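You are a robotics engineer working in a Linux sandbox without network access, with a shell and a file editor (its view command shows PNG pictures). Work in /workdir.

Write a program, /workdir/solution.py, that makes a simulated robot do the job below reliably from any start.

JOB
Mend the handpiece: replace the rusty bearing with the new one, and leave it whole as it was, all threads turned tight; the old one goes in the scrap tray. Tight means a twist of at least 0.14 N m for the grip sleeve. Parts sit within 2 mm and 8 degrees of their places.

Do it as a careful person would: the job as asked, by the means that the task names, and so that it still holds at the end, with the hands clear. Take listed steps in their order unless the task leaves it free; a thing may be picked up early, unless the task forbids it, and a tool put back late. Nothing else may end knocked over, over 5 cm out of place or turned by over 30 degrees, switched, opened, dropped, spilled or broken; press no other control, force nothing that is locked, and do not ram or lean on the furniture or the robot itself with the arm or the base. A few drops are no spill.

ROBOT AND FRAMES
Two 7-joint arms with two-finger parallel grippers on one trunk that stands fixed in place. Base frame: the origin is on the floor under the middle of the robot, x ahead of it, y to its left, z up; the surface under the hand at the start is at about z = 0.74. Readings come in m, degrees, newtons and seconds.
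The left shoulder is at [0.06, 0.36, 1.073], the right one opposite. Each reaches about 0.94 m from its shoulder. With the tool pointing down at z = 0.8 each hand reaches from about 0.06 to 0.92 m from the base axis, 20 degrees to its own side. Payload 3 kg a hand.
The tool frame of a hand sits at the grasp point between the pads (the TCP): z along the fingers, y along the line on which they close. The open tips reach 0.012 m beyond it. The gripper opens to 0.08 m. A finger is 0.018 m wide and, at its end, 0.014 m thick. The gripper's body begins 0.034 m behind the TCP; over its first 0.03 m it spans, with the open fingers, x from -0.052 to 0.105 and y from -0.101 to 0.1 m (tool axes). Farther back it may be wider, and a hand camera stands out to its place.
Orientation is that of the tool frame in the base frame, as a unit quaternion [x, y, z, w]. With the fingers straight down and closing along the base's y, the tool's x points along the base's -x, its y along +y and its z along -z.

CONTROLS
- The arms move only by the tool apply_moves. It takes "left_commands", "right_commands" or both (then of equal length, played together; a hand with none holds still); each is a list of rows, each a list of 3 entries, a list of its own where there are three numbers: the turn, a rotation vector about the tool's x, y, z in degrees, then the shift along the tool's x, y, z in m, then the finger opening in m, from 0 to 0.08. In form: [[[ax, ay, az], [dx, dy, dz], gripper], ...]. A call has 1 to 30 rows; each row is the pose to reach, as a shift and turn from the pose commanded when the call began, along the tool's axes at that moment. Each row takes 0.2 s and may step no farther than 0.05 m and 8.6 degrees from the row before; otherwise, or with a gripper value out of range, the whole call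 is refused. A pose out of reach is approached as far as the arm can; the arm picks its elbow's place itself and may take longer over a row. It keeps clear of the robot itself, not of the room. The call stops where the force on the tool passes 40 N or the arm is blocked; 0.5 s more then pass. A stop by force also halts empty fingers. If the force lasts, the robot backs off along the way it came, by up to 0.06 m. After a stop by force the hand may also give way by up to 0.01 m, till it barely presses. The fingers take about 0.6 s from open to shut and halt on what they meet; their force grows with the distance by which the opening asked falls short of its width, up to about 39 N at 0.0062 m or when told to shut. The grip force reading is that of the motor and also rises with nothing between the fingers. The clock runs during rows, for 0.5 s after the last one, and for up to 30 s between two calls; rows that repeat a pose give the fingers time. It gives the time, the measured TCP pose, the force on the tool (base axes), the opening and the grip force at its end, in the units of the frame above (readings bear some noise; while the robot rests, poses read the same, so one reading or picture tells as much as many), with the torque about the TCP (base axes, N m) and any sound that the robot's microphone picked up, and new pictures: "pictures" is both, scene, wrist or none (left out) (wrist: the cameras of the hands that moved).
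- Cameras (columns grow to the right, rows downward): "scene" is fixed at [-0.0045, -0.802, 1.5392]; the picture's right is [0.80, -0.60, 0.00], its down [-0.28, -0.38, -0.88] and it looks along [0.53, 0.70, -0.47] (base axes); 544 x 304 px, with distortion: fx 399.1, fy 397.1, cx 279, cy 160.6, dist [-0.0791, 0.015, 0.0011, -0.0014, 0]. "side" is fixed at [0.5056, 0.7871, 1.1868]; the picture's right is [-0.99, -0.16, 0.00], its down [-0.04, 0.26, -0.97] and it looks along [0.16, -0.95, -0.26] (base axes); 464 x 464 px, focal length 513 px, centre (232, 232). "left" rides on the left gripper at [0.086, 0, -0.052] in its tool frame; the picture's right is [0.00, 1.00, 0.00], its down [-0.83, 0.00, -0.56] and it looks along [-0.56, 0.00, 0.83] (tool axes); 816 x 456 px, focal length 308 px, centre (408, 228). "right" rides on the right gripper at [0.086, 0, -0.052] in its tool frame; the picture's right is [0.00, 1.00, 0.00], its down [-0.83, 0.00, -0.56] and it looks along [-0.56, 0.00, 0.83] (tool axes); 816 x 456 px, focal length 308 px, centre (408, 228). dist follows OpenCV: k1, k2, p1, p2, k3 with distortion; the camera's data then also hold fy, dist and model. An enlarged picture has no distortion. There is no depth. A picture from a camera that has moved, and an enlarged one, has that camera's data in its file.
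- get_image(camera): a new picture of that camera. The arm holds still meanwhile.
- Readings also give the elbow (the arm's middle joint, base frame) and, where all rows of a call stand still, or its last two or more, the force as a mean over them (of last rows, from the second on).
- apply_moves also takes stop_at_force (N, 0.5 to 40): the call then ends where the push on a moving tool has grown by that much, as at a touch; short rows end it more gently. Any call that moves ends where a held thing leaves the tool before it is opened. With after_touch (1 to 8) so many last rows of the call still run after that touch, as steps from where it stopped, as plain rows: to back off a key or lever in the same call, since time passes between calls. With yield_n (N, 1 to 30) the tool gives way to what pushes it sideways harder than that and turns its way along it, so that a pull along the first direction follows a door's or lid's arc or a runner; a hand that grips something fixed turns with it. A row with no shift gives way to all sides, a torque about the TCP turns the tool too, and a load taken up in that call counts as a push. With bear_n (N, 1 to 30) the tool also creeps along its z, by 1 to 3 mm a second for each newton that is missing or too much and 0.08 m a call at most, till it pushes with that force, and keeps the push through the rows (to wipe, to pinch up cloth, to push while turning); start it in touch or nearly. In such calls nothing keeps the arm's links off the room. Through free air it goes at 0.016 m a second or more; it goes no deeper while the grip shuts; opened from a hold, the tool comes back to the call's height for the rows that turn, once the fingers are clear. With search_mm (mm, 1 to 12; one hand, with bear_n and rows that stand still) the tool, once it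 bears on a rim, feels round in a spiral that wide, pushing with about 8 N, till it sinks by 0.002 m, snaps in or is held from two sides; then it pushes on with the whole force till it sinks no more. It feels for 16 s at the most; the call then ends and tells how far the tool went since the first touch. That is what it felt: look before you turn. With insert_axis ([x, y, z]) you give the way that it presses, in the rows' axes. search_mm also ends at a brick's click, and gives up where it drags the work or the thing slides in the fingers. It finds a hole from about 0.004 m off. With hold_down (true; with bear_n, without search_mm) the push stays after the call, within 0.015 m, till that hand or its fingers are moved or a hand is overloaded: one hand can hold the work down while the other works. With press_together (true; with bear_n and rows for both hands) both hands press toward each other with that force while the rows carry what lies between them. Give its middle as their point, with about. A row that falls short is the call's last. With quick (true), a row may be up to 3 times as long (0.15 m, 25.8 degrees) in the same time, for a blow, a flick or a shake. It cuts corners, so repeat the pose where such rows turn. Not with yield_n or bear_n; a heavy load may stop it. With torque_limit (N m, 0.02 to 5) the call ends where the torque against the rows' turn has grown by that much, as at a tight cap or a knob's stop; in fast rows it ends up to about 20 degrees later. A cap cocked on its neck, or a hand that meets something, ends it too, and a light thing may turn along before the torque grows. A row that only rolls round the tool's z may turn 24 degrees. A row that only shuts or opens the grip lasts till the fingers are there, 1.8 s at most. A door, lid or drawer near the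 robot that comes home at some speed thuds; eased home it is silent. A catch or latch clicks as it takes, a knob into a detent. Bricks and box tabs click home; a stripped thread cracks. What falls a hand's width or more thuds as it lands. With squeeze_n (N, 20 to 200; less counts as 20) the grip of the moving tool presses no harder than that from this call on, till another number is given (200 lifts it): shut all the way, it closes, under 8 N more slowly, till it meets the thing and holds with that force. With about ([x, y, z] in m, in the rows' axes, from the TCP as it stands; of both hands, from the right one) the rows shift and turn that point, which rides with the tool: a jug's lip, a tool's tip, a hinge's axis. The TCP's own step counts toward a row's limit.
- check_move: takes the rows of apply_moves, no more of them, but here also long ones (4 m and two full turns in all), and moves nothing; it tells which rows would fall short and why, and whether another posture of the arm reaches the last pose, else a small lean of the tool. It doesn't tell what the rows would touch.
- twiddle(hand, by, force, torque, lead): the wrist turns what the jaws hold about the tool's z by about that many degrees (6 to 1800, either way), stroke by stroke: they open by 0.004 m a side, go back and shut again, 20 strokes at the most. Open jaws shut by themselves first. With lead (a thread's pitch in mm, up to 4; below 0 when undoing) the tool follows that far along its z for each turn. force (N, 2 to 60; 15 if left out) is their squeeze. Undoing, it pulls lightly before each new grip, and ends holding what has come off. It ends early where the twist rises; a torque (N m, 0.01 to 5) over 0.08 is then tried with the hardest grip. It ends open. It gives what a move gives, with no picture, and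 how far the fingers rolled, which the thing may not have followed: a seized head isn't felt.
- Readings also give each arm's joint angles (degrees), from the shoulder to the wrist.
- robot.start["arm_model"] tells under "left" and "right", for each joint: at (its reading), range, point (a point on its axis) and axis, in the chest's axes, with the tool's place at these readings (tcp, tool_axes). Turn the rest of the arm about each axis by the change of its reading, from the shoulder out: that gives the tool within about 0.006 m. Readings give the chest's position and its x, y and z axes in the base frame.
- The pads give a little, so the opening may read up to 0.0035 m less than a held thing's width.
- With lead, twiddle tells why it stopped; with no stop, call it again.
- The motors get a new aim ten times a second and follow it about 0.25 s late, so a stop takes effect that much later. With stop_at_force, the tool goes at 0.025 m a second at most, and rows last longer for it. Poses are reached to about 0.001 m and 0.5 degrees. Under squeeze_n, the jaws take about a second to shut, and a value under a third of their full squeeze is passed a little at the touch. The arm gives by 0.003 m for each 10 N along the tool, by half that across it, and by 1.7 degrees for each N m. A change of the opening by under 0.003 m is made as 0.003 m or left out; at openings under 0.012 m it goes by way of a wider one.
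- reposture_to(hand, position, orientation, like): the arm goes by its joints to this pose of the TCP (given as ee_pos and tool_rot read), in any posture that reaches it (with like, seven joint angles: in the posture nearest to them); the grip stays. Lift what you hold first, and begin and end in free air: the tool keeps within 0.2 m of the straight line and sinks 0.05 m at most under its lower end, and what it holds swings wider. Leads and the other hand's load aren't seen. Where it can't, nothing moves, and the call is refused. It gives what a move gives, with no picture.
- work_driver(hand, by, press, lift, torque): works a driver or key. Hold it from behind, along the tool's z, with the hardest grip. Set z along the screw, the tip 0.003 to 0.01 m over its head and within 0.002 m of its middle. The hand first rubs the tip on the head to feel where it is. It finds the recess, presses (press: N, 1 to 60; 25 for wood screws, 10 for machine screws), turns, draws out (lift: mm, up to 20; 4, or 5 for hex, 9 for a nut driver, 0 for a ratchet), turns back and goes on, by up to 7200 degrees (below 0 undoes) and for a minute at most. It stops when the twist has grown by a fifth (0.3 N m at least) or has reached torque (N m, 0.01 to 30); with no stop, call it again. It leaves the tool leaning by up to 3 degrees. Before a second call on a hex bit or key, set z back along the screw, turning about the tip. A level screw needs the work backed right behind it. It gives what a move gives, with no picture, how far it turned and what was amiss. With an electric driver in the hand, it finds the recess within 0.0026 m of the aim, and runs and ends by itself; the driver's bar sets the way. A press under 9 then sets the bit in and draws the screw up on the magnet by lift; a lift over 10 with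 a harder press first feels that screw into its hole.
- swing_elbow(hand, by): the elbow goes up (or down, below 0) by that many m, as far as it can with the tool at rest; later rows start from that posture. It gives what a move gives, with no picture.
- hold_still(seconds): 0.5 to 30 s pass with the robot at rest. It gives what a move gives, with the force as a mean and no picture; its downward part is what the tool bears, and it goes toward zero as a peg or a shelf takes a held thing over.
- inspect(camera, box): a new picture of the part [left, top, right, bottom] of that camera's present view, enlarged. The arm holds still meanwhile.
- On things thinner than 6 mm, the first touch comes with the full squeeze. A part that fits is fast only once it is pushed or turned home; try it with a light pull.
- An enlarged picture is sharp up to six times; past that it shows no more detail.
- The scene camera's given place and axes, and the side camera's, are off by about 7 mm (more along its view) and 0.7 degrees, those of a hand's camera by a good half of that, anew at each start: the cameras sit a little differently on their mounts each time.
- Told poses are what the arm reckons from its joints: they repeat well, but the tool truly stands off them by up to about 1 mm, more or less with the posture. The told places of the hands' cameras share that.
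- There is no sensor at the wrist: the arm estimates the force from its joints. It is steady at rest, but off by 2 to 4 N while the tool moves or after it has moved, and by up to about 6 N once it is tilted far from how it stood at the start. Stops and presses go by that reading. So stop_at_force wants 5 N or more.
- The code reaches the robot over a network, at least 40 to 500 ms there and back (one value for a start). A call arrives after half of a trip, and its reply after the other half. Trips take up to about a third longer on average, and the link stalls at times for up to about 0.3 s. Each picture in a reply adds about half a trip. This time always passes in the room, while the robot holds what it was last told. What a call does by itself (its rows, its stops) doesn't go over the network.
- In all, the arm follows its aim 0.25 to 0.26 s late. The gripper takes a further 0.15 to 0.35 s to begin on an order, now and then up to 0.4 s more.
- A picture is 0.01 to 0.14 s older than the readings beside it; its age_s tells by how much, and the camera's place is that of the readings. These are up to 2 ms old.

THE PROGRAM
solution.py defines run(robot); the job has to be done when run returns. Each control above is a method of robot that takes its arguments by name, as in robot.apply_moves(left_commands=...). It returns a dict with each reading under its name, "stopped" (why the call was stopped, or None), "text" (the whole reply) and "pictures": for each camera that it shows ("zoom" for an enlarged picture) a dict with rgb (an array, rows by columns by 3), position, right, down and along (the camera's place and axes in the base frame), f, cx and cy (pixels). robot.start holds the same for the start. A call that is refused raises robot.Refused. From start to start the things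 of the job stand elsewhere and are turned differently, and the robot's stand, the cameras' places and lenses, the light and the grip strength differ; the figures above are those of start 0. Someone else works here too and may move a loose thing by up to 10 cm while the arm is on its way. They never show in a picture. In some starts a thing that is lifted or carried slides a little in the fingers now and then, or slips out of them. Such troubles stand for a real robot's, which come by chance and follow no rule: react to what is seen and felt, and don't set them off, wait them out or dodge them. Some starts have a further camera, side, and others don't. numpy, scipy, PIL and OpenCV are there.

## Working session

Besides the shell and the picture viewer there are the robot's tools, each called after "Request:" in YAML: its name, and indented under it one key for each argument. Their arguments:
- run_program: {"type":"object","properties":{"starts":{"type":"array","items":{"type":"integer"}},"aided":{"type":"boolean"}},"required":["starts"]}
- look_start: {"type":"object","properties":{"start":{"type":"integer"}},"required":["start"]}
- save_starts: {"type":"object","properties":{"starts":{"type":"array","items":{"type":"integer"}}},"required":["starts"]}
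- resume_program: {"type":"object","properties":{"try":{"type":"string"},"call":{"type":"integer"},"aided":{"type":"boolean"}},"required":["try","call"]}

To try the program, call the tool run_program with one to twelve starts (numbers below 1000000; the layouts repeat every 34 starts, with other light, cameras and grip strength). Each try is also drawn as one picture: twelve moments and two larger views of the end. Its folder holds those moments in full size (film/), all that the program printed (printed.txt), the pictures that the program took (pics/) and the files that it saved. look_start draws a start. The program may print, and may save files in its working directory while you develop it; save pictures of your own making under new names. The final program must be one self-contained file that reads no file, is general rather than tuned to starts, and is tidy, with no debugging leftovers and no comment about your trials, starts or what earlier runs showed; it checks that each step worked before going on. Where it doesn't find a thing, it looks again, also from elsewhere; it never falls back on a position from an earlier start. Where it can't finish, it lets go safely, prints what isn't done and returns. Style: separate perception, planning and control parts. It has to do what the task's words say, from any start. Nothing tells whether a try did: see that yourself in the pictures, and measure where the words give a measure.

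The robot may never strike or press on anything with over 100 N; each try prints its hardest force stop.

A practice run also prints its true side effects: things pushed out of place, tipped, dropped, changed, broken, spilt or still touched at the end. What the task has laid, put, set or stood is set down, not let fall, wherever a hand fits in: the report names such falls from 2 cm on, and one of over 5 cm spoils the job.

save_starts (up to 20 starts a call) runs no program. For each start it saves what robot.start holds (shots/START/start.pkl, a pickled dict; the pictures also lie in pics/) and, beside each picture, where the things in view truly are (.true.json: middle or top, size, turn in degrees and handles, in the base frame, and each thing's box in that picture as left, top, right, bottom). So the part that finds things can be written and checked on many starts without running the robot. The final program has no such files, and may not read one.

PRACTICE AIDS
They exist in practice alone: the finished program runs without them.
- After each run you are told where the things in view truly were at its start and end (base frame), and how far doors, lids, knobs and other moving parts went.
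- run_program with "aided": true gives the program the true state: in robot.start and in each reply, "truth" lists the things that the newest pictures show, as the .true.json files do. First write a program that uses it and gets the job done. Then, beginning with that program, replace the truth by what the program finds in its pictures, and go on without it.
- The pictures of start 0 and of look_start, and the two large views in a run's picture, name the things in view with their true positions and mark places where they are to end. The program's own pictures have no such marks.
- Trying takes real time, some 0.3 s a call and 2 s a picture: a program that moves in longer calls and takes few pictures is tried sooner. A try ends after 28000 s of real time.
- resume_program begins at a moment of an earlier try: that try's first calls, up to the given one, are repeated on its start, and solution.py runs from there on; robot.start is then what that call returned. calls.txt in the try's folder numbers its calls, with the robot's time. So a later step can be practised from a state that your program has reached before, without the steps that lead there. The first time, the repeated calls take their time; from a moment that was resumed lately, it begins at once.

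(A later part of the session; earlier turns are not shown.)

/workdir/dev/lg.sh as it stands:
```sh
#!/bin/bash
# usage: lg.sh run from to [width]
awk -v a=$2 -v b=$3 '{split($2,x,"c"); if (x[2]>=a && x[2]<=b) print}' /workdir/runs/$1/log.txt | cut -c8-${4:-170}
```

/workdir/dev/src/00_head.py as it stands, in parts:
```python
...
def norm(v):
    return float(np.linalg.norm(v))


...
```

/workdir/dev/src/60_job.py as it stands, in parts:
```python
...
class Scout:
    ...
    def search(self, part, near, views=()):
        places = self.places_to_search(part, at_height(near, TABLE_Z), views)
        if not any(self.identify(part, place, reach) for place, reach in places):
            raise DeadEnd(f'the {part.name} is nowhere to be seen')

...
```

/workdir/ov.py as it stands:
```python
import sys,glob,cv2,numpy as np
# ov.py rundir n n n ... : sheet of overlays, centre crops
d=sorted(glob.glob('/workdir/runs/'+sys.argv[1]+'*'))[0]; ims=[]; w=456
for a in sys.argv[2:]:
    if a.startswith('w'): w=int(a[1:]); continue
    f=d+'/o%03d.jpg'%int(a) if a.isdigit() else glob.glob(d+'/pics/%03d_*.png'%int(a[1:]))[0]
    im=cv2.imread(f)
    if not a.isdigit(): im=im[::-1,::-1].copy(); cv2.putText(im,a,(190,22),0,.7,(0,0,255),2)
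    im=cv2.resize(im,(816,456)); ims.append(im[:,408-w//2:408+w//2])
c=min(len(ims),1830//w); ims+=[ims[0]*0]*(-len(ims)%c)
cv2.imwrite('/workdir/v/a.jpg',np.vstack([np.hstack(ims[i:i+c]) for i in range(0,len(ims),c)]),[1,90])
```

```bash
cd /workdir; dev/lg.sh 037_start42 345 392 | head -50; tail -12 runs/037_start66/log.txt | cut -c1-150
```

```text
c347     feel_down  True to 0.8501 p [0.7901 0.17   0.8505] lag 1.3 w 0.0104
c351      fit o054 spacer sup 0.73 seen 1.00 at [0.79   0.1703 0.8328] lean 0.4 err [ 0.1  0.2 -0.2] tilt 0
c351    is_home spacer True off -0.6
c351 > fit spring
c351  > pick_up spring
c352     choose_grasp spring az 167 tilt 0 p [0.5801 0.2899 0.7533] skew 0 shift 0 off 0 hold -0 left room 32.2
c358      fit o055 spring sup 0.00 seen 1.00 at [0.5797 0.2927 0.7398] lean 0.0 err [-85.3  11.7  -0.3] tilt 0
c359      fit o056 spring sup 0.00 seen 1.00 at [0.5696 0.2884 0.7398] lean 0.0 err [-95.4   7.4  -0.3] tilt 0
c359   TROUBLE in pick_up : the spring does not rest where it should
c359 > recover spring
c359  > release 
c360  > find spring
c360   > search spring
c362       strays o057 ['[0.664 0.281] 14x8']
c365        fit o058 spring sup 0.43 seen 1.00 at [0.6662 0.2848 0.7459] lean 89.8 err [-1.2 -0.5  0.9] tilt 0
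c365        fit o059 spring sup 0.67 seen 1.00 at [0.6633 0.2811 0.74  ] lean 0.0 err [-1.7  0.1 -0.1] tilt 0
c365        stands_out 0.97
c368        fit o060 spring sup 0.81 seen 1.00 at [0.6648 0.2829 0.74  ] lean 0.0 err [-0.2  1.9 -0.1] tilt 0
c368      identify spring True at [0.6641 0.2809 0.74  ]
c368 > fit spring
c368  > pick_up spring
c369     choose_grasp spring az 88 tilt 0 p [0.6648 0.2829 0.7533] skew 0 shift 0 off 0 hold 0 left room 5.9
c374      fit o061 spring sup 0.27 seen 1.00 at [0.6644 0.2822 0.7398] lean 0.0 err [-0.6  1.2 -0.3] tilt 0
c375      fit o062 spring sup 0.23 seen 1.00 at [0.6642 0.2843 0.7398] lean 0.0 err [-0.8  3.3 -0.3] tilt 0
c375   TROUBLE in pick_up : the spring does not rest where it should
c375 > recover spring
c375  > release 
c376  > find spring
c376   > search spring
c379       strays o063 ['[0.665 0.282] 13x10']
c381        fit o064 spring sup 0.48 seen 1.00 at [0.6677 0.2866 0.746 ] lean 90.3 err [-1.1  2.5  0.9] tilt 0
c381        fit o065 spring sup 0.81 seen 1.00 at [0.6646 0.2827 0.74  ] lean 0.0 err [-0.4  1.7 -0.1] tilt 0
c381        stands_out 0.91
c384        fit o066 spring sup 0.60 seen 1.00 at [0.6634 0.2811 0.74  ] lean 0.0 err [-1.6  0.1 -0.1] tilt 0
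c384      identify spring True at [0.6645 0.2816 0.74  ]
c384 > fit spring
c384  > pick_up spring
c385     choose_grasp spring az 88 tilt 0 p [0.6634 0.2811 0.7533] skew 0 shift 0 off 0 hold 0 left room 7.3
c390      fit o067 spring sup 0.26 seen 1.00 at [0.665  0.2829 0.7398] lean 0.0 err [-0.   1.9 -0.3] tilt 0
c391      fit o068 spring sup 0.26 seen 1.00 at [0.6651 0.2829 0.7398] lean 0.0 err [ 0.1  1.9 -0.3] tilt 0
c391   TROUBLE in pick_up : the spring does not rest where it should
c391 > recover spring
c391  > release 
c392  > find spring
c392   > search spring
1128.2 c560     feel_down  True to 0.9199 p [0.7382 0.2202 0.9189] lag 0.0 w 0.0050
1128.2 c560    enter bur True
1128.2 c560  > drive bur
1136.3 c567      ! ['heard: snap']
1136.3 c567     feel_down  True to 0.9059 p [0.739  0.2207 0.9107] lag 5.8 w 0.0050
1141.3 c571      fit o079 bur sup 0.76 seen 1.00 at [0.7396 0.2201 0.8673] lean 0.6 err [-0.7  0.  -0.3] tilt 0
1141.3 c571    is_home bur True off 0.0
1141.3 c571 > check_scrapped rusty bearing
1145.7 c575     fit o080 rusty bearing sup 0.89 seen 1.00 at [ 0.6905 -0.0104  0.744 ] lean 0.0 err [ 0.5 -0.4  0.5] tilt 0
1145.7 c575  > scrap rusty bearing
1145.7 c575 > release 
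1154.1 c578 END
```

```bash
cd /workdir; python3 ov.py 037_start63 w540 86 87 88 89 90 93 && cp v/a.jpg v/b.jpg && python3 ov.py 037_start42 w400 61 62 66 67 && grep -c "spring does not rest" runs/037_start42/log.txt
```

```text
4
```

View /workdir/v/b.jpg

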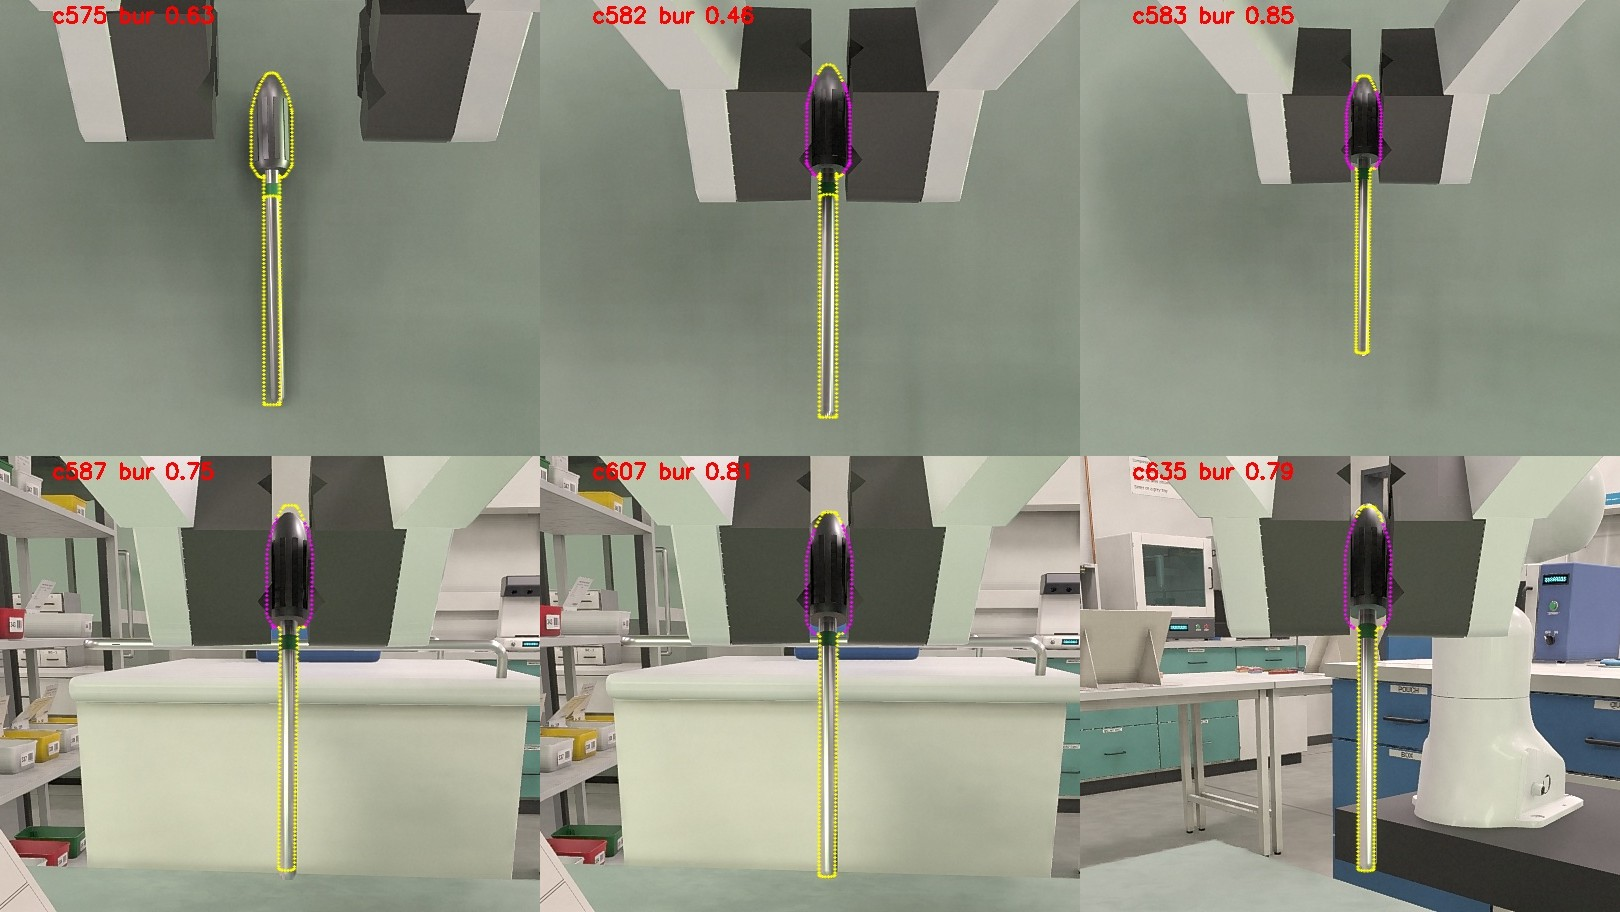

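View /workdir/v/a.jpg

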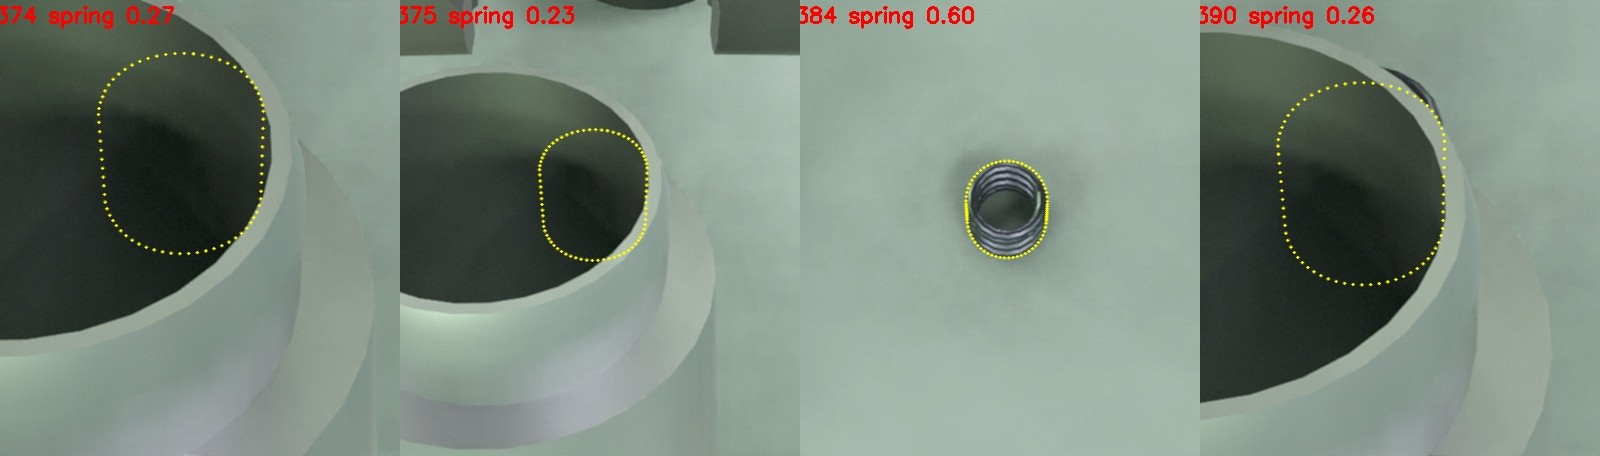

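```bash
cd /workdir; cat > dev/slides.py <<'EOF'
import glob, re, sys, numpy as np
for lg in sorted(sum((glob.glob('/workdir/runs/%s*/log.txt' % a) for a in sys.argv[1:]), [])):
    prev = None; last = ''
    for l in open(lg):
        if 'grip  ' in l: prev = None
        if 'fit o' in l: last = l
        m = re.search(r'check_hold  foot \[(.*?)\] tilt (\S+)', l)
        if m:
            cur = np.array(m.group(1).split() + [m.group(2)], float)
            mm = re.search(r'fit o(\d+) (.*) sup (\S+) .* lean (\S+) err \[(.*?)\] tilt (\S+)', last)
            if mm and ((prev is not None and (np.linalg.norm(cur[:3] - prev[:3]) > 2.2 or abs(cur[3] - prev[3]) > 4)) or np.linalg.norm(np.array(mm.group(5).split(), float)) > 2.8):
                print(lg.split('/')[-2], l.split()[1], mm.group(2), prev, '->', cur, 'sup', mm.group(3), 'lean', mm.group(4), 'true', mm.group(6), 'err', mm.group(5))
            prev = cur
EOF
python3 dev/slides.py 035 037 | grep -v "start63 c[67]" | cut -c1-170
```

```text
035_start35 c41 bur None -> [ 0.   0.4 41.1 -0.1] sup 0.79 lean 0.7 true 1 err -3.1 -2.9  1.3
035_start35 c47 bur [ 0.   0.4 41.1 -0.1] -> [-0.1  0.2 39.7  0.1] sup 0.77 lean 0.4 true 0 err -4.2 -1.3  2.5
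035_start35 c77 nose cone [-0.1  0.2 39.7  0.1] -> [-2.9 -0.1 13.5  0.3] sup 0.95 lean 0.3 true 0 err -1.5 -2.1 -1. 
035_start35 c104 grip sleeve [-2.9 -0.1 13.5  0.3] -> [ 0.1 -0.1 35.8 -0.2] sup 0.64 lean 0.5 true 0 err  0.6 -0.4 -1.6
035_start35 c133 front bearing [ 0.1 -0.  37.1 -0.3] -> [-2.  -0.1 12.2  0. ] sup 0.92 lean 0.4 true 0 err -1.2 -1.4 -0.5
035_start35 c157 spring [-2.  -0.1 12.3  0.1] -> [-1.8 -0.   9.2 39.9] sup 0.55 lean 39.8 true 0 err -4.6 -3.1  2. 
035_start35 c162 spring [-1.8 -0.   9.2 39.9] -> [-0.7  0.   5.3 65.3] sup 0.61 lean 25.2 true 40 err -1.5  3.1  8.2
035_start35 c168 spring [-0.7  0.   5.3 65.3] -> [ 1.4  0.   4.  65. ] sup 0.64 lean 20.0 true 45 err -1.1  2.6 11.1
035_start35 c187 spacer [ 1.4  0.   4.  65. ] -> [-0.  -0.1 15.2 -0.1] sup 0.59 lean 0.2 true 0 err -3.3 -3.3  0.6
035_start35 c229 rusty bearing [-0.9 -0.  15.8  0.3] -> [-0.8 -0.1 12.3 -0.3] sup 0.95 lean 0.3 true 0 err -2.1 -1.8 -0.3
035_start35 c256 rusty bearing [-0.9 -0.1 13.9 -0.4] -> [-2.7 -0.1 12.8  0.1] sup 0.92 lean 0.3 true 0 err -0.8 -2.9  0.5
035_start35 c298 spacer [-2.7 -0.1 12.8 -0. ] -> [-0.1 -0.1 14.9  0.4] sup 0.69 lean 0.3 true 0 err -2.3  1.5  0.1
035_start35 c300 spacer [-0.1 -0.1 14.9  0.4] -> [-0.1 -0.1 14.9  0.4] sup 0.66 lean 0.3 true 1 err -3.3 -2.6  0.1
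035_start35 c338 spring [-0.1 -0.1 14.9  0.4] -> [-2.8 -0.1 11.9 -1. ] sup 0.85 lean 1.1 true 0 err  0.1 -3.7 -0.3
035_start35 c340 spring [-2.8 -0.1 11.9 -1. ] -> [-2.8 -0.1 12.2 -1. ] sup 0.80 lean 0.3 true 1 err -1.3 -2.6 -0.5
035_start35 c373 front bearing [-2.8 -0.1 12.2 -1. ] -> [-2.2 -0.1 12.4 -0. ] sup 0.90 lean 0.2 true 0 err -0.2 -3.2 -0.5
035_start35 c400 grip sleeve [-2.2 -0.1 12.4 -0.1] -> [-2.8  0.  34.7  0.4] sup 0.78 lean 0.3 true 0 err -1.1 -2.6  0.1
035_start35 c402 grip sleeve [-2.8  0.  34.7  0.4] -> [-2.8  0.  34.7  0.4] sup 0.76 lean 0.2 true 0 err -2.  -2.  -0.6
035_start35 c461 nose cone [-2.8  0.  34.7  0.4] -> [-3.  -0.1 13.5  0.6] sup 0.96 lean 0.4 true 0 err  0.2 -2.2 -0.9
035_start35 c463 nose cone [-3.  -0.1 13.5  0.6] -> [-3.  -0.1 13.5  0.7] sup 0.97 lean 0.3 true 0 err -1.6 -2.3 -0.3
035_start35 c502 bur [-3.  -0.1 13.5  0.7] -> [ 3.6  0.4 40.8 -5. ] sup 0.81 lean 5.1 true 5 err -4.5 -1.5  0.6
035_start35 c505 bur [ 3.6  0.4 40.8 -5. ] -> [ 3.5  0.3 40.8 -5. ] sup 0.81 lean 0.8 true 1 err -3.5 -2.   0.9
035_start36 c89 nose cone [ 0.1 -0.  43.  -0.1] -> [ 1.2  0.1 13.3  0.4] sup 0.88 lean 0.4 true 0 err -0.5  0.   0.3
035_start37 c77 nose cone [ 0.   0.  42.5 -0.1] -> [ 0.   0.1 13.2  0. ] sup 0.93 lean 0.1 true 0 err 0.  0.9 0.2
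035_start37 c103 grip sleeve [ 0.   0.  13.2  0.1] -> [-0.3  0.1 35.5  0.6] sup 0.69 lean 0.3 true 0 err 0.4 0.3 0.6
035_start37 c129 front bearing [-0.3  0.1 35.5  0.6] -> [-0.   0.  13.7  0.1] sup 0.87 lean 0.3 true 0 err  0.1  1.1 -0.4
035_start37 c157 spring [ 0.  -0.  14.1  0. ] -> [-3.4 -0.  14.8 24.7] sup 0.56 lean 24.4 true 0 err  0.6  2.6 -1.6
035_start37 c163 spring [-3.4 -0.  14.8 24.7] -> [-0.3 -0.  14.3 -0.4] sup 0.87 lean 25.0 true 24 err -0.4  1.3 -0.2
035_start37 c296 spacer [ 0.   0.  13.2  0. ] -> [-0.  -0.  16.9  0.5] sup 0.90 lean 0.3 true 0 err -0.3  1.  -0. 
035_start37 c333 spring [-0.   0.  16.9  0.6] -> [-0.  -0.  12.9 -0. ] sup 0.68 lean 0.3 true 0 err -0.  1. -0.
035_start37 c414 grip sleeve [-0.   0.1 12.4  0.1] -> [-0.2 -0.  35.3  0.3] sup 0.71 lean 0.3 true 0 err 0.1 1.1 0.3
035_start37 c417 grip sleeve [-0.2 -0.  35.3  0.3] -> [ 0.  -0.1 40.6  0.5] sup 0.75 lean 0.7 true 1 err -0.7  1.3  0.1
035_start37 c440 grip sleeve [-0.  -0.1 40.6  0.6] -> [-0.1 -0.  35.3  0.3] sup 0.71 lean 0.2 true 0 err -0.2  1.1 -0.1
035_start37 c501 nose cone [-0.2  0.  35.3  0.4] -> [-0.   0.1 13.9  0.1] sup 0.89 lean 0.0 true 0 err 0.3 1.1 0.6
035_start37 c549 bur [-0.1  0.1 13.9  0.3] -> [ 1.9  0.1 42.5 -2.5] sup 0.75 lean 2.5 true 1 err -1.1  1.   0.1
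035_start38 c77 nose cone [-6.3  0.1 44.7  8. ] -> [-0.   0.1 12.8  0.1] sup 0.95 lean 0.2 true 0 err -0.9 -0.4 -0.4
035_start38 c103 grip sleeve [-0.1  0.1 12.9  0.3] -> [ 0.2 -0.1 36.5 -0.3] sup 0.63 lean 0.4 true 1 err  0.   0.4 -0.7
035_start38 c133 front bearing [ 0.2  0.  36.2 -0.4] -> [-0.   0.1 13.1  0.1] sup 0.87 lean 0.3 true 0 err -0.7 -0.2 -0. 
035_start38 c183 spacer [ 0.   0.  12.7 -0.3] -> [-0.   0.1 16.7  0.2] sup 0.92 lean 0.2 true 0 err -0.7 -0.4 -0.1
035_start38 c289 rusty bearing [ 0.   0.1 13.1  0.2] -> [-7.6  0.1 14.3 27.9] sup 0.88 lean 0.1 true 0 err -0.7 -0.6 -0.4
035_start38 c344 rusty bearing [-7.4  0.  14.3 27.8] -> [-0.   0.1 12.7  0.2] sup 0.93 lean 0.1 true 0 err -1.1  0.1  0.2
035_start38 c388 spacer [-0.   0.1 12.7  0.3] -> [-0.   0.1 16.   0.5] sup 0.92 lean 0.3 true 0 err -0.3  0.3  0.4
035_start38 c426 spring [-0.   0.1 16.   0.5] -> [ 0.   0.  13.2 -0.2] sup 0.76 lean 0.4 true 0 err -1.6 -0.7  0.3
035_start38 c487 grip sleeve [-0.   0.1 13.   0. ] -> [-0.2  0.  35.4  0.5] sup 0.81 lean 0.3 true 0 err  0.1 -0.2  0.2
035_start39 c75 nose cone [-6.   0.3 42.9  8. ] -> [ 0.  -0.  13.7 -0. ] sup 0.90 lean 0.1 true 0 err -0.5 -0.5  0.2
035_start39 c100 grip sleeve [ 0.  -0.  13.7 -0. ] -> [-0.   0.2 35.6  0.1] sup 0.71 lean 0.3 true 1 err  0.6 -0.8 -0.8
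035_start39 c127 front bearing [ 0.1  0.1 35.7 -0.2] -> [ 0.  -0.  13.3 -0.1] sup 0.84 lean 0.1 true 0 err  0.1 -1.1 -0.3
035_start39 c183 spacer [ 0.  -0.1 13.1 -0.3] -> [ 0.  -0.  16.5  0.1] sup 0.87 lean 0.3 true 0 err  0.  -1.2 -0.1
035_start39 c234 rusty bearing [ 0.   0.  16.6 -0.2] -> [ 0.  -0.  13.1 -0.5] sup 0.90 lean 0.7 true 0 err -0.5 -0.7 -0.3
035_start39 c268 rusty bearing [ 0.  -0.  13.1 -0.6] -> [  3.8  -0.   14.3 -15.1] sup 0.83 lean 0.1 true 0 err -0.4 -0.8  0.2
035_start39 c314 spacer [  3.8  -0.   14.3 -15.1] -> [ 0.   0.  16.7 -0. ] sup 0.88 lean 0.1 true 0 err  0.3 -0.3 -0.2
035_start39 c353 spring [ 0.   0.  16.7 -0. ] -> [ 0.  -0.  12.5 -0.3] sup 0.86 lean 0.3 true 0 err -0.1 -1.8  0.5
035_start39 c415 grip sleeve [-0.  -0.1 13.2 -0.1] -> [-0.  -0.1 35.4  0. ] sup 0.76 lean 0.2 true 0 err -0.1 -1.   0.3
035_start39 c494 nose cone [-0.  -0.1 35.4  0.1] -> [-0.  -0.  13.7  0. ] sup 0.88 lean 0.1 true 0 err  0.3 -0.7 -0.4
035_start39 c557 bur [ 0.  -0.  13.5  0. ] -> [-3.3  0.1 42.6  4.5] sup 0.77 lean 3.6 true 3 err -0.2 -1.1 -0.1
035_start42 c76 nose cone [-5.9 -0.1 41.5  8.2] -> [ 0.   0.  13.3 -0. ] sup 0.96 lean 0.1 true 0 err -0.3  0.7  0.4
035_start42 c103 grip sleeve [ 0.  -0.  13.3 -0.1] -> [ 1.3 -0.  34.9 -0.6] sup 0.85 lean 0.9 true 1 err -0.4 -0.5  0.7
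035_start42 c131 front bearing [ 1.4 -0.1 36.5 -0.7] -> [ 0.   0.  14.2 -0.3] sup 0.82 lean 0.1 true 0 err -0.3  0.2 -0.4
035_start42 c180 spacer [ 0.  -0.2 12.7 -0.2] -> [ 0.  -0.  16.6 -0.1] sup 0.85 lean 0.0 true 0 err  0.2  0.2 -0.3
035_start42 c220 rusty bearing [ 0.   0.  16.6 -0. ] -> [ 0.  -0.  13.6 -0.5] sup 0.89 lean 0.3 true 0 err -0.5  0.3  0. 
035_start45 c84 nose cone [ 0.   0.  43.2 -0.1] -> [-0.  -0.1 14.3  0.2] sup 0.97 lean 0.2 true 0 err -0.5  1.1 -0.1
035_start45 c109 grip sleeve [-0.1 -0.1 14.4  0.3] -> [-0.2 -0.  36.4  0.3] sup 0.79 lean 0.4 true 0 err -0.7  1.1 -0.3
035_start45 c136 front bearing [-0.3 -0.  36.4  0.6] -> [ 0.  -0.1 15.  -0.1] sup 0.89 lean 0.4 true 0 err  0.5  0.7 -1. 
035_start45 c182 spacer [ 0.  -0.1 13.1 -0.4] -> [-0.  -0.1 16.4  0.1] sup 0.96 lean 0.2 true 0 err -0.6  0.9  0. 
035_start45 c225 rusty bearing [-0.  -0.1 16.4  0.2] -> [ 0.  -0.  12.7  0. ] sup 0.93 lean 0.2 true 0 err 0.2 0.3 0.1
035_start45 c293 spacer [ 0.  -0.1 13.2 -0.2] -> [-0.  -0.1 16.3  0.2] sup 0.95 lean 0.0 true 0 err -0.5  1.4  0.2
035_start45 c324 spring [-0.  -0.1 16.3  0.3] -> [ 0.  -0.3 13.1 -0.2] sup 0.73 lean 0.6 true 0 err -1.4  0.6 -0.1
035_start45 c381 grip sleeve [ 0.  -0.1 12.9  0.1] -> [-0.2  0.  35.   0.4] sup 0.77 lean 0.2 true 0 err -0.5  0.8  0. 
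035_start45 c436 nose cone [-0.2  0.1 35.   0.4] -> [-0.  -0.1 13.4  0.1] sup 0.87 lean 0.3 true 0 err -1.1  0.5  0.7
035_start45 c439 nose cone [-0.  -0.1 13.4  0.1] -> [ 0.1 -0.1 16.2  0.6] sup 0.99 lean 0.3 true 0 err -0.7  0.9  0.8
035_start45 c485 bur [ 0.1 -0.1 16.2  0.6] -> [ 2.5 -0.4 41.1 -3.4] sup 0.87 lean 3.7 true 4 err -1.5  0.9  0.4
035_start49 c76 nose cone [-5.8  0.  41.8  8. ] -> [-0.   0.1 12.7  0.1] sup 0.90 lean 0.1 true 0 err -0.7  0.1  0.8
035_start49 c101 grip sleeve [-0.   0.1 12.7  0.1] -> [ 0.2  0.  36.  -0.5] sup 0.69 lean 0.6 true 0 err -0.4  0.   0.3
035_start49 c127 front bearing [ 0.3 -0.  36.  -0.7] -> [ 0.   0.1 14.6 -0.5] sup 0.82 lean 0.6 true 0 err  0.2 -0.   0.1
035_start49 c173 spacer [ 0.  -0.1 12.9 -0.4] -> [-0.1  0.  15.8  0.9] sup 0.90 lean 0.9 true 1 err -0.9  0.5  0.8
035_start49 c213 rusty bearing [-0.1  0.  15.8  1.1] -> [ 0.   0.1 13.6 -0.5] sup 0.91 lean 0.5 true 0 err -0.7  0.4  0.7
035_start49 c285 spacer [ 0.   0.  12.9 -0.6] -> [ 0.   0.1 16.3 -0.3] sup 0.93 lean 0.4 true 0 err -0.7  0.3  0.3
035_start55 c109 nose cone [-6.1  0.3 43.5  8. ] -> [ 0.   0.2 14.6  0. ] sup 0.90 lean 0.4 true 0 err  1.1 -0.2 -0.5
035_start55 c135 grip sleeve [ 0.6  0.1 14.2  0.2] -> [-0.1  0.3 34.9  0.2] sup 0.80 lean 0.4 true 0 err -0.  -0.8 -0.6
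035_start55 c161 front bearing [-0.1  0.3 36.3  0.2] -> [ 0.   0.2 14.1 -0. ] sup 0.84 lean 0.5 true 0 err  1.1 -0.4 -1.4
035_start55 c190 spring [ 0.   0.  13.9  0. ] -> [-6.5 -0.  15.7 49.1] sup 0.58 lean 49.1 true 0 err  1.3 -3.2 -4.4
035_start55 c195 spring [-6.5 -0.  15.7 49.1] -> [-6.2 -0.  15.5 49.2] sup 0.65 lean 4.3 true 45 err -0.  -1.4 -5. 
035_start55 c227 spacer [-6.2 -0.  15.5 49.2] -> [-0.   0.2 17.3  0.2] sup 0.86 lean 0.4 true 0 err  1.3  0.3 -0.9
035_start55 c268 rusty bearing [ 0.   0.2 17.3  0.2] -> [ 0.   0.2 14.5 -0.2] sup 0.90 lean 0.8 true 0 err  0.2 -0.3 -1. 
035_start55 c296 rusty bearing [ 0.   0.2 15.9 -0.3] -> [-0.   0.2 13.3 -0.1] sup 0.91 lean 0.5 true 0 err 0.2 0.6 0.2
035_start55 c358 spacer [-0.   0.2 13.3 -0. ] -> [-8.3  0.1 12.3 34. ] sup 0.90 lean 0.1 true 0 err  1.5 -0.   1.5
035_start60 c93 nose cone [-6.  -0.1 42.3  8. ] -> [-0.  -0.  14.7  0.1] sup 0.94 lean 0.1 true 0 err  0.1 -0.8 -0. 
035_start60 c118 grip sleeve [-0.  -0.  14.7  0.1] -> [-0.3  0.2 36.   0.7] sup 0.78 lean 0.6 true 0 err  0.1 -0.1 -0.5
035_start60 c144 front bearing [-0.4  0.1 36.   0.8] -> [-0.  -0.1 14.7  0.1] sup 0.85 lean 0.2 true 0 err  0.5 -0.7  0. 
035_start60 c190 spacer [ 0.  -0.1 14.  -0.1] -> [-0.  -0.  16.8  0.2] sup 0.88 lean 0.3 true 0 err  0.4 -0.9 -0.4
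035_start60 c238 rusty bearing [ 0.  -0.  14.9 -0.2] -> [-0.  -0.  17.1 -0.2] sup 0.95 lean 14.6 true 15 err -0.6 -0.7 -0.4
035_start61 c78 nose cone [ 0.   0.  43.1 -0. ] -> [-0.  -0.  14.6  0.2] sup 0.86 lean 0.2 true 1 err -0.8 -0.8 -0.3
035_start61 c104 grip sleeve [-0.1 -0.  14.6  0.3] -> [-0.1  0.1 35.6  0.3] sup 0.69 lean 0.8 true 1 err -0.8 -0.3 -0.5
035_start61 c132 front bearing [-0.1 -0.  35.6  0.2] -> [-0.  -0.  13.3  0.2] sup 0.86 lean 0.3 true 0 err -0.8 -0.  -1. 
035_start61 c178 spacer [ 0.  -0.1 13.5 -0.2] -> [-0.   0.  16.6  0.5] sup 0.92 lean 0.3 true 0 err -1.1 -0.5 -0.3
035_start61 c290 spacer [ 0.  -0.  13.6 -0.1] -> [-0.   0.  16.6  0.2] sup 0.93 lean 0.2 true 0 err -1.7 -0.3  0.3
035_start61 c328 spring [-0.   0.  16.6  0.2] -> [ 0.  -0.1 12.9 -0.3] sup 0.81 lean 0.2 true 0 err -1.5  0.2 -0.3
035_start61 c391 grip sleeve [-0.1 -0.  12.9  0.4] -> [-0.1 -0.1 35.6  0.2] sup 0.71 lean 0.2 true 0 err -1.1 -0.8 -0.1
035_start61 c449 nose cone [-0.1 -0.1 35.6  0.3] -> [-0.  -0.  14.2  0.1] sup 0.92 lean 0.1 true 0 err -1.3 -0.6  0.1
035_start61 c492 bur [-0.1 -0.  14.2  0.2] -> [-1.1  0.4 42.9  1.4] sup 0.83 lean 1.4 true 3 err -2.2 -0.4 -0.7
035_start62 c74 nose cone [-0.1 -0.1 42.3  0.2] -> [-0.   0.  13.2  0. ] sup 0.96 lean 0.0 true 0 err -1.2 -0.3  0.5
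035_start62 c101 grip sleeve [-0.   0.  13.2  0.1] -> [-0.  -0.1 35.3  0. ] sup 0.62 lean 0.6 true 1 err -1.1 -0.1  0.3
035_start62 c129 front bearing [ 0.2 -0.1 35.1 -0.4] -> [ 0.   0.1 12.8 -0.1] sup 0.85 lean 0.2 true 0 err -0.9  0.5  0.4
035_start62 c153 spring [ 0.   0.1 12.8 -0.1] -> [ 0.   0.1 13.5 -0.2] sup 0.56 lean 40.8 true 0 err -3.1 -0.4  1.4
035_start62 c178 spacer [ 0.   0.1 13.5 -0.3] -> [ 0.1  0.  15.7 -0.6] sup 0.89 lean 0.5 true 0 err -1.5  0.6  0.9
035_start62 c219 rusty bearing [ 0.1  0.  15.7 -0.6] -> [ 0.   0.  12.7 -0.7] sup 0.88 lean 0.7 true 0 err -0.8  0.3  0.9
035_start62 c320 spacer [ 0.   0.1 12.8 -0.4] -> [ 0.1  0.1 16.5 -0.4] sup 0.88 lean 0.4 true 0 err -0.3  1.  -0.1
035_start62 c361 spring [ 0.1  0.1 16.5 -0.6] -> [ 0.   0.1 13.8 -0.1] sup 0.47 lean 40.5 true 0 err  0.8 -1.7  2. 
035_start62 c364 spring [ 0.   0.1 13.8 -0.1] -> [ 0.   0.1 13.8 -0.3] sup 0.53 lean 41.0 true 0 err -2.4 -0.6  1.4
035_start62 c423 grip sleeve [ 0.   0.1 12.5 -0.5] -> [ 0.1  0.1 35.3 -0.2] sup 0.81 lean 0.3 true 0 err -0.6  0.5  0.3
035_start62 c480 nose cone [ 0.1  0.1 35.3 -0.3] -> [ 0.   0.1 13.6  0. ] sup 0.99 lean 0.2 true 0 err -0.9  0.2  0.7
035_start62 c523 bur [ 0.   0.1 13.6 -0. ] -> [-1.7 -0.3 42.1  2.3] sup 0.91 lean 2.4 true 1 err -0.7  0.5  0.5
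037_start42 c427 spring None -> [-0.9 -0.1 10.6 40.8] sup 0.44 lean 40.8 true 0 err 1.2 3.1 1.3
037_start42 c433 spring [-0.9 -0.1 10.6 40.8] -> [-1.1 -0.4 10.8 40.8] sup 0.61 lean 25.5 true 41 err 1.8 1.9 6.4
037_start42 c456 spring [-0.  -0.  12.3 -0. ] -> [-0.6 -0.   9.7 41.4] sup 0.56 lean 41.7 true 0 err -3.3  1.3  2.1
037_start42 c462 spring [-0.6 -0.   9.7 41.4] -> [-0.4 -0.4  9.3 41.4] sup 0.60 lean 24.7 true 42 err 1.3 2.  7.5
037_start45 c365 spacer None -> [ -4.1   0.   15.3 -34.2] sup 0.61 lean 82.0 true 90 err -0.3  0.7 -3.3
037_start45 c371 spacer [ -4.1   0.   15.3 -34.2] -> [ -4.1   0.   15.3 -34.2] sup 0.66 lean 7.6 true 90 err  2.6 -1.1 -0.7
037_start45 c393 spacer None -> [  3.2   0.   11.9 -40.1] sup 0.58 lean 40.4 true 89 err -3.9  2.5  3.6
037_start45 c420 spacer None -> [  2.8   0.   12.9 -40.6] sup 0.56 lean 40.7 true 89 err -3.8  2.1  2.8
037_start45 c450 spacer None -> [  4.3   0.   11.4 -40.1] sup 0.63 lean 40.4 true 90 err -4.   2.8  3.3
037_start45 c455 spacer [  4.3   0.   11.4 -40.1] -> [  4.3  -0.4  11.5 -40.1] sup 0.61 lean 13.6 true 90 err -5.4  3.6  1.5
037_start45 c491 spacer [-4.4 -0.1  9.4 75.4] -> [-5.8 -0.1 11.2 75.2] sup 0.97 lean 29.2 true 29 err -0.5  1.1  0.2
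037_start63 c583 bur None -> [ 18.9   0.   42.  -39.3] sup 0.85 lean 67.2 true 87 err  0.5  0.6 -6.2
037_start63 c587 bur [ 18.9   0.   42.  -39.3] -> [ 19.   -0.   42.1 -39.3] sup 0.75 lean 0.3 true 20 err  1.  -5.5 -0.2
037_start67 c117 grip sleeve [ 0.3 -0.3 38.9 -1.3] -> [ 0.6 -0.  42.  -0.7] sup 0.74 lean 0.6 true 1 err  0.5  0.3 -1. 
037_start67 c498 nose cone [ 5.100e+00 -1.000e-01  1.100e+00 -1.121e+02] -> [  1.7  -0.1   5.1 -72.7] sup 0.38 lean 72.6 true 49 err  4.   6.2 -3.4
037_start67 c505 nose cone [  1.7  -0.1   5.1 -72.7] -> [  5.9  -0.1   7.1 -49.2] sup 0.97 lean 88.4 true 89 err  0.1  0.4 -0.3
```

```bash
cd /workdir; dev/lg.sh 037_start45 296 560 | grep -v "feel_down\|stands_out\|> " | cut -c1-150 | head -90
```

```text
c296    ! ['heard: thud', 'stopped in row 14 (left hand): the held thing left the tool; the commanded pose is now the measured one']
c296  TROUBLE in fit : the left hand was stopped: stopped in row 14 (left hand): the held thing left the tool; the commanded pose is now the measured 
c301      fit o049 spacer sup 0.27 seen 1.00 at [0.74   0.0702 0.8656] lean 0.3 err [121.   16.2 125.6] tilt 90
c304      fit o050 spacer sup 0.29 seen 1.00 at [0.7392 0.0702 0.83  ] lean 0.4 err [120.2  16.2  90. ] tilt 90
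c307      fit o051 spacer sup 0.27 seen 1.00 at [0.74   0.0706 0.8673] lean 0.4 err [121.   16.6 127.3] tilt 90
c322       strays o052 ['[0.621 0.053] 19x13', '[ 0.726 -0.203] 83x6']
c325        fit o053 spacer sup 0.71 seen 1.00 at [0.6176 0.0492 0.7461] lean 90.8 err [-0.2  1.1 -0. ] tilt 90
c325        fit o054 spacer sup 0.51 seen 1.00 at [0.6153 0.056  0.74  ] lean 0.0 err [-3.7  2.   0. ] tilt 90
c328        fit o055 spacer sup 0.88 seen 1.00 at [0.6176 0.0479 0.746 ] lean 90.3 err [-0.2 -0.2 -0. ] tilt 90
c328      identify spacer True at [0.6211 0.0533 0.74  ]
c329     choose_grasp spacer az 139 tilt 6 p [0.6239 0.0494 0.7529] skew 60 shift -6 off -0 hold -84 left room 7.3
c335      fit o056 spacer sup 0.78 seen 1.00 at [0.617  0.0492 0.746 ] lean 89.5 err [-0.8  1.   0. ] tilt 90
c337     grip  left p [0.6236 0.0506 0.7532] lag 0.2 w 0.0147 q7 -13 tilt 6
c338     check_hold  foot [11.9 -0.   8.1] tilt -84.6 w 0.0147
c340     spot_on_table  az 159 tilt 5 p [0.5372 0.1296 0.7529]
c342     check_hold  foot [11.9 -0.   8.1] tilt -84.6 w 0.0117
c352      fit o057 spacer sup 0.46 seen 1.00 at [0.5254 0.1341 0.746 ] lean 89.9 err [-4.  2. -0.] tilt 90
c353     choose_grasp spacer az -20 tilt 48 p [0.5289 0.1328 0.7547] skew 0 shift 0 off 0 hold -42 left room 61.2
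c360      fit o058 spacer sup 0.62 seen 1.00 at [0.5285 0.1331 0.746 ] lean 89.7 err [-1.   0.9  0. ] tilt 90
c362     grip  left p [0.5317 0.1313 0.7549] lag 0.1 w 0.0117 q7 -62 tilt 48
c364       fit o059 spacer sup 0.33 seen 0.56 at [0.5394 0.1296 0.7704] lean 90.0 err [-0.2  0.8  0.4] tilt 90
c365       fit o060 spacer sup 0.61 seen 0.59 at [0.5393 0.1295 0.7659] lean 82.0 err [-0.3  0.7 -3.3] tilt 90
c365     check_hold  foot [-4.1  0.  15.3] tilt -34.2 w 0.0117
c367     spot_on_table  az 149 tilt -27 p [0.522  0.1374 0.7548]
c371       fit o061 spacer sup 0.66 seen 0.59 at [0.5309 0.1323 0.8133] lean 7.6 err [ 2.6 -1.1 -0.7] tilt 90
c371     check_hold  foot [-4.1  0.  15.3] tilt -34.2 w 0.0117
c381      fit o062 spacer sup 0.31 seen 1.00 at [0.525  0.1363 0.74  ] lean 0.0 err [1.  0.3 0. ] tilt 90
c382      fit o063 spacer sup 0.46 seen 1.00 at [0.5184 0.1401 0.74  ] lean 0.0 err [-5.6  4.1 -0. ] tilt 90
c383     choose_grasp spacer az 149 tilt 0 p [0.5184 0.1401 0.7565] skew 0 shift 0 off 0 hold 0 left room 34.1
c388      fit o064 spacer sup 0.47 seen 1.00 at [0.5202 0.1393 0.74  ] lean 0.0 err [-3.8  3.3 -0. ] tilt 90
c390     grip  left p [0.5201 0.1393 0.7566] lag 0.1 w 0.0115 q7 28 tilt 0
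c392       fit o065 spacer sup 0.41 seen 0.62 at [0.5195 0.1399 0.7646] lean 0.5 err [-4.5  2.9  0.6] tilt 89
c393       fit o066 spacer sup 0.58 seen 0.50 at [0.5167 0.1415 0.769 ] lean 40.4 err [-3.9  2.5  3.6] tilt 89
c393     check_hold  foot [ 3.2  0.  11.9] tilt -40.1 w 0.0115
c395     spot_on_table  az 149 tilt -27 p [0.5289 0.1332 0.7548]
c398       fit o067 spacer sup 0.58 seen 0.53 at [0.531  0.1328 0.8137] lean 13.6 err [-4.8  3.1  1.5] tilt 90
c399       fit o068 spacer sup 0.63 seen 0.55 at [0.535  0.1308 0.8124] lean 6.9 err [-1.3  1.4  0.3] tilt 90
c399     check_hold  foot [ 3.3 -0.4 11.9] tilt -40.0 w 0.0115
c409      fit o069 spacer sup 0.50 seen 1.00 at [0.5314 0.1324 0.74  ] lean 0.0 err [-4.6  3.4 -0. ] tilt 90
c410     choose_grasp spacer az 149 tilt 0 p [0.5314 0.1324 0.7565] skew 0 shift 0 off 0 hold -0 left room 18.7
c415      fit o070 spacer sup 0.44 seen 1.00 at [0.5318 0.132  0.74  ] lean 0.0 err [-4.2  3.  -0. ] tilt 90
c417     grip  left p [0.5318 0.1321 0.7572] lag 0.6 w 0.0115 q7 26 tilt 0
c419       fit o071 spacer sup 0.34 seen 0.64 at [0.5312 0.1325 0.7643] lean 0.2 err [-3.8  2.5  0.3] tilt 89
c420       fit o072 spacer sup 0.56 seen 0.54 at [0.5289 0.1341 0.7683] lean 40.7 err [-3.8  2.1  2.8] tilt 89
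c420     check_hold  foot [ 2.8  0.  12.9] tilt -40.6 w 0.0115
c422     spot_on_table  az 149 tilt -27 p [0.5282 0.1337 0.7548]
c425       fit o073 spacer sup 0.50 seen 0.54 at [0.5309 0.1323 0.8133] lean 14.3 err [-3.8  2.6  1.1] tilt 89
c426       fit o074 spacer sup 0.55 seen 0.56 at [0.5343 0.1304 0.8123] lean 13.8 err [-0.5  0.7  0.1] tilt 89
c426     check_hold  foot [ 2.8  0.  12.9] tilt -40.6 w 0.0115
c436      fit o075 spacer sup 0.47 seen 1.00 at [0.5305 0.1324 0.74  ] lean 0.0 err [-3.5  3.4 -0. ] tilt 90
c437     choose_grasp spacer az 149 tilt 0 p [0.5305 0.1324 0.7565] skew 0 shift 0 off 0 hold -0 left room 19.5
c442      fit o076 spacer sup 0.48 seen 1.00 at [0.5305 0.1319 0.74  ] lean 0.0 err [-3.5  2.9  0. ] tilt 90
c447     grip  left p [0.5306 0.1319 0.7566] lag 0.1 w 0.0117 q7 26 tilt 0
c449       fit o077 spacer sup 0.38 seen 0.66 at [0.53   0.1322 0.7648] lean 0.2 err [-4.   2.2 -0.2] tilt 90
c450       fit o078 spacer sup 0.63 seen 0.53 at [0.5266 0.1347 0.7697] lean 40.4 err [-4.   2.8  3.3] tilt 90
c450     check_hold  foot [ 4.3  0.  11.4] tilt -40.1 w 0.0117
c452     spot_on_table  az 149 tilt -27 p [0.5299 0.1327 0.7548]
c455       fit o079 spacer sup 0.61 seen 0.53 at [0.5314 0.1323 0.8136] lean 13.6 err [-5.4  3.6  1.5] tilt 90
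c455     check_hold  foot [ 4.3 -0.4 11.5] tilt -40.1 w 0.0117
c465      fit o080 spacer sup 0.45 seen 1.00 at [0.5315 0.1335 0.74  ] lean 0.0 err [-4.5  3.5  0. ] tilt 90
c465  TROUBLE in fit : no good hold is to be had on the spacer
c469       strays o081 ['[0.537 0.129] 18x15']
c471        fit o082 spacer sup 0.86 seen 1.00 at [0.5395 0.1352 0.7461] lean 90.8 err [ 0.3  0.1 -0. ] tilt 90
c471        fit o083 spacer sup 0.42 seen 1.00 at [0.5368 0.1295 0.74  ] lean 0.0 err [ 0.8 -0.5 -0. ] tilt 90
c474        fit o084 spacer sup 0.77 seen 1.00 at [0.5393 0.1362 0.746 ] lean 90.2 err [ 0.   1.1 -0. ] tilt 90
c474      identify spacer True at [0.5367 0.129  0.74  ]
c475     choose_grasp spacer az 237 tilt -15 p [0.5349 0.1293 0.7539] skew 0 shift 0 off 0 hold 75 left room 16.0
c480      fit o085 spacer sup 0.88 seen 1.00 at [0.5389 0.1351 0.746 ] lean 90.3 err [-0.3  0.   0. ] tilt 90
c482     grip  left p [0.5342 0.1283 0.7542] lag 0.2 w 0.0103 q7 119 tilt -15
c484       fit o086 spacer sup 0.75 seen 0.55 at [0.5375 0.1345 0.7704] lean 90.1 err [-1.7 -0.5  0.4] tilt 90
c484     check_hold  foot [-4.4 -0.1  9.4] tilt 75.4 w 0.0103
c486     spot_on_table  az 49 tilt 46 p [0.5286 0.1292 0.7548]
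c490       fit o087 spacer sup 0.50 seen 0.54 at [0.5308 0.1331 0.8174] lean 29.6 err [-0.3  1.3  3.6] tilt 29
c491       fit o088 spacer sup 0.97 seen 0.57 at [0.5306 0.1329 0.814 ] lean 29.2 err [-0.5  1.1  0.2] tilt 29
c491     check_hold  foot [-5.8 -0.1 11.2] tilt 75.2 w 0.0103
c501      fit o089 spacer sup 0.95 seen 1.00 at [0.5289 0.1301 0.74  ] lean 0.0 err [-0.1  0.1  0. ] tilt 0
c502     choose_grasp spacer az 79 tilt 0 p [0.5289 0.1301 0.7565] skew 0 shift 0 off 0 hold 0 left room 18.2
c507      fit o090 spacer sup 0.94 seen 1.00 at [0.5288 0.1301 0.74  ] lean 0.0 err [-0.2  0.1  0. ] tilt 0
c511     grip  left p [0.5291 0.1301 0.7563] lag -0.2 w 0.0110 q7 -71 tilt 0
c513       fit o091 spacer sup 0.95 seen 0.59 at [0.5286 0.1309 0.765 ] lean 0.1 err [-0.4  0.9 -0. ] tilt 0
c513     check_hold  foot [-0.  -0.  15.8] tilt 0.2 w 0.0110
c515      fit o092 spacer sup 0.95 seen 0.60 at [0.7386 0.0708 0.9309] lean 0.2 err [-0.4  0.8 -0.1] tilt 0
c515    check_hold  foot [-0.  -0.  15.8] tilt 0.3 w 0.0110
c524    enter spacer True
c539      fit o093 spacer sup 0.75 seen 1.00 at [0.7401 0.0711 0.8341] lean 0.2 err [0.1 1.1 0.1] tilt 0
c539    is_home spacer True off 1.3
c540     choose_grasp spring az 196 tilt 0 p [0.6649 0.2675 0.7533] skew 0 shift 0 off 0 hold -0 left room 21.4
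c546      fit o094 spring sup 0.82 seen 1.00 at [0.6651 0.2676 0.7398] lean 0.0 err [-0.9  0.6 -0.3] tilt 0
c551     grip  left p [0.6654 0.2677 0.7535] lag 0.2 w 0.0106 q7 16 tilt 0
c553       fit o095 spring sup 0.79 seen 0.81 at [0.665  0.2679 0.7649] lean 0.4 err [ 0.   0.9 -0.1] tilt 0
```

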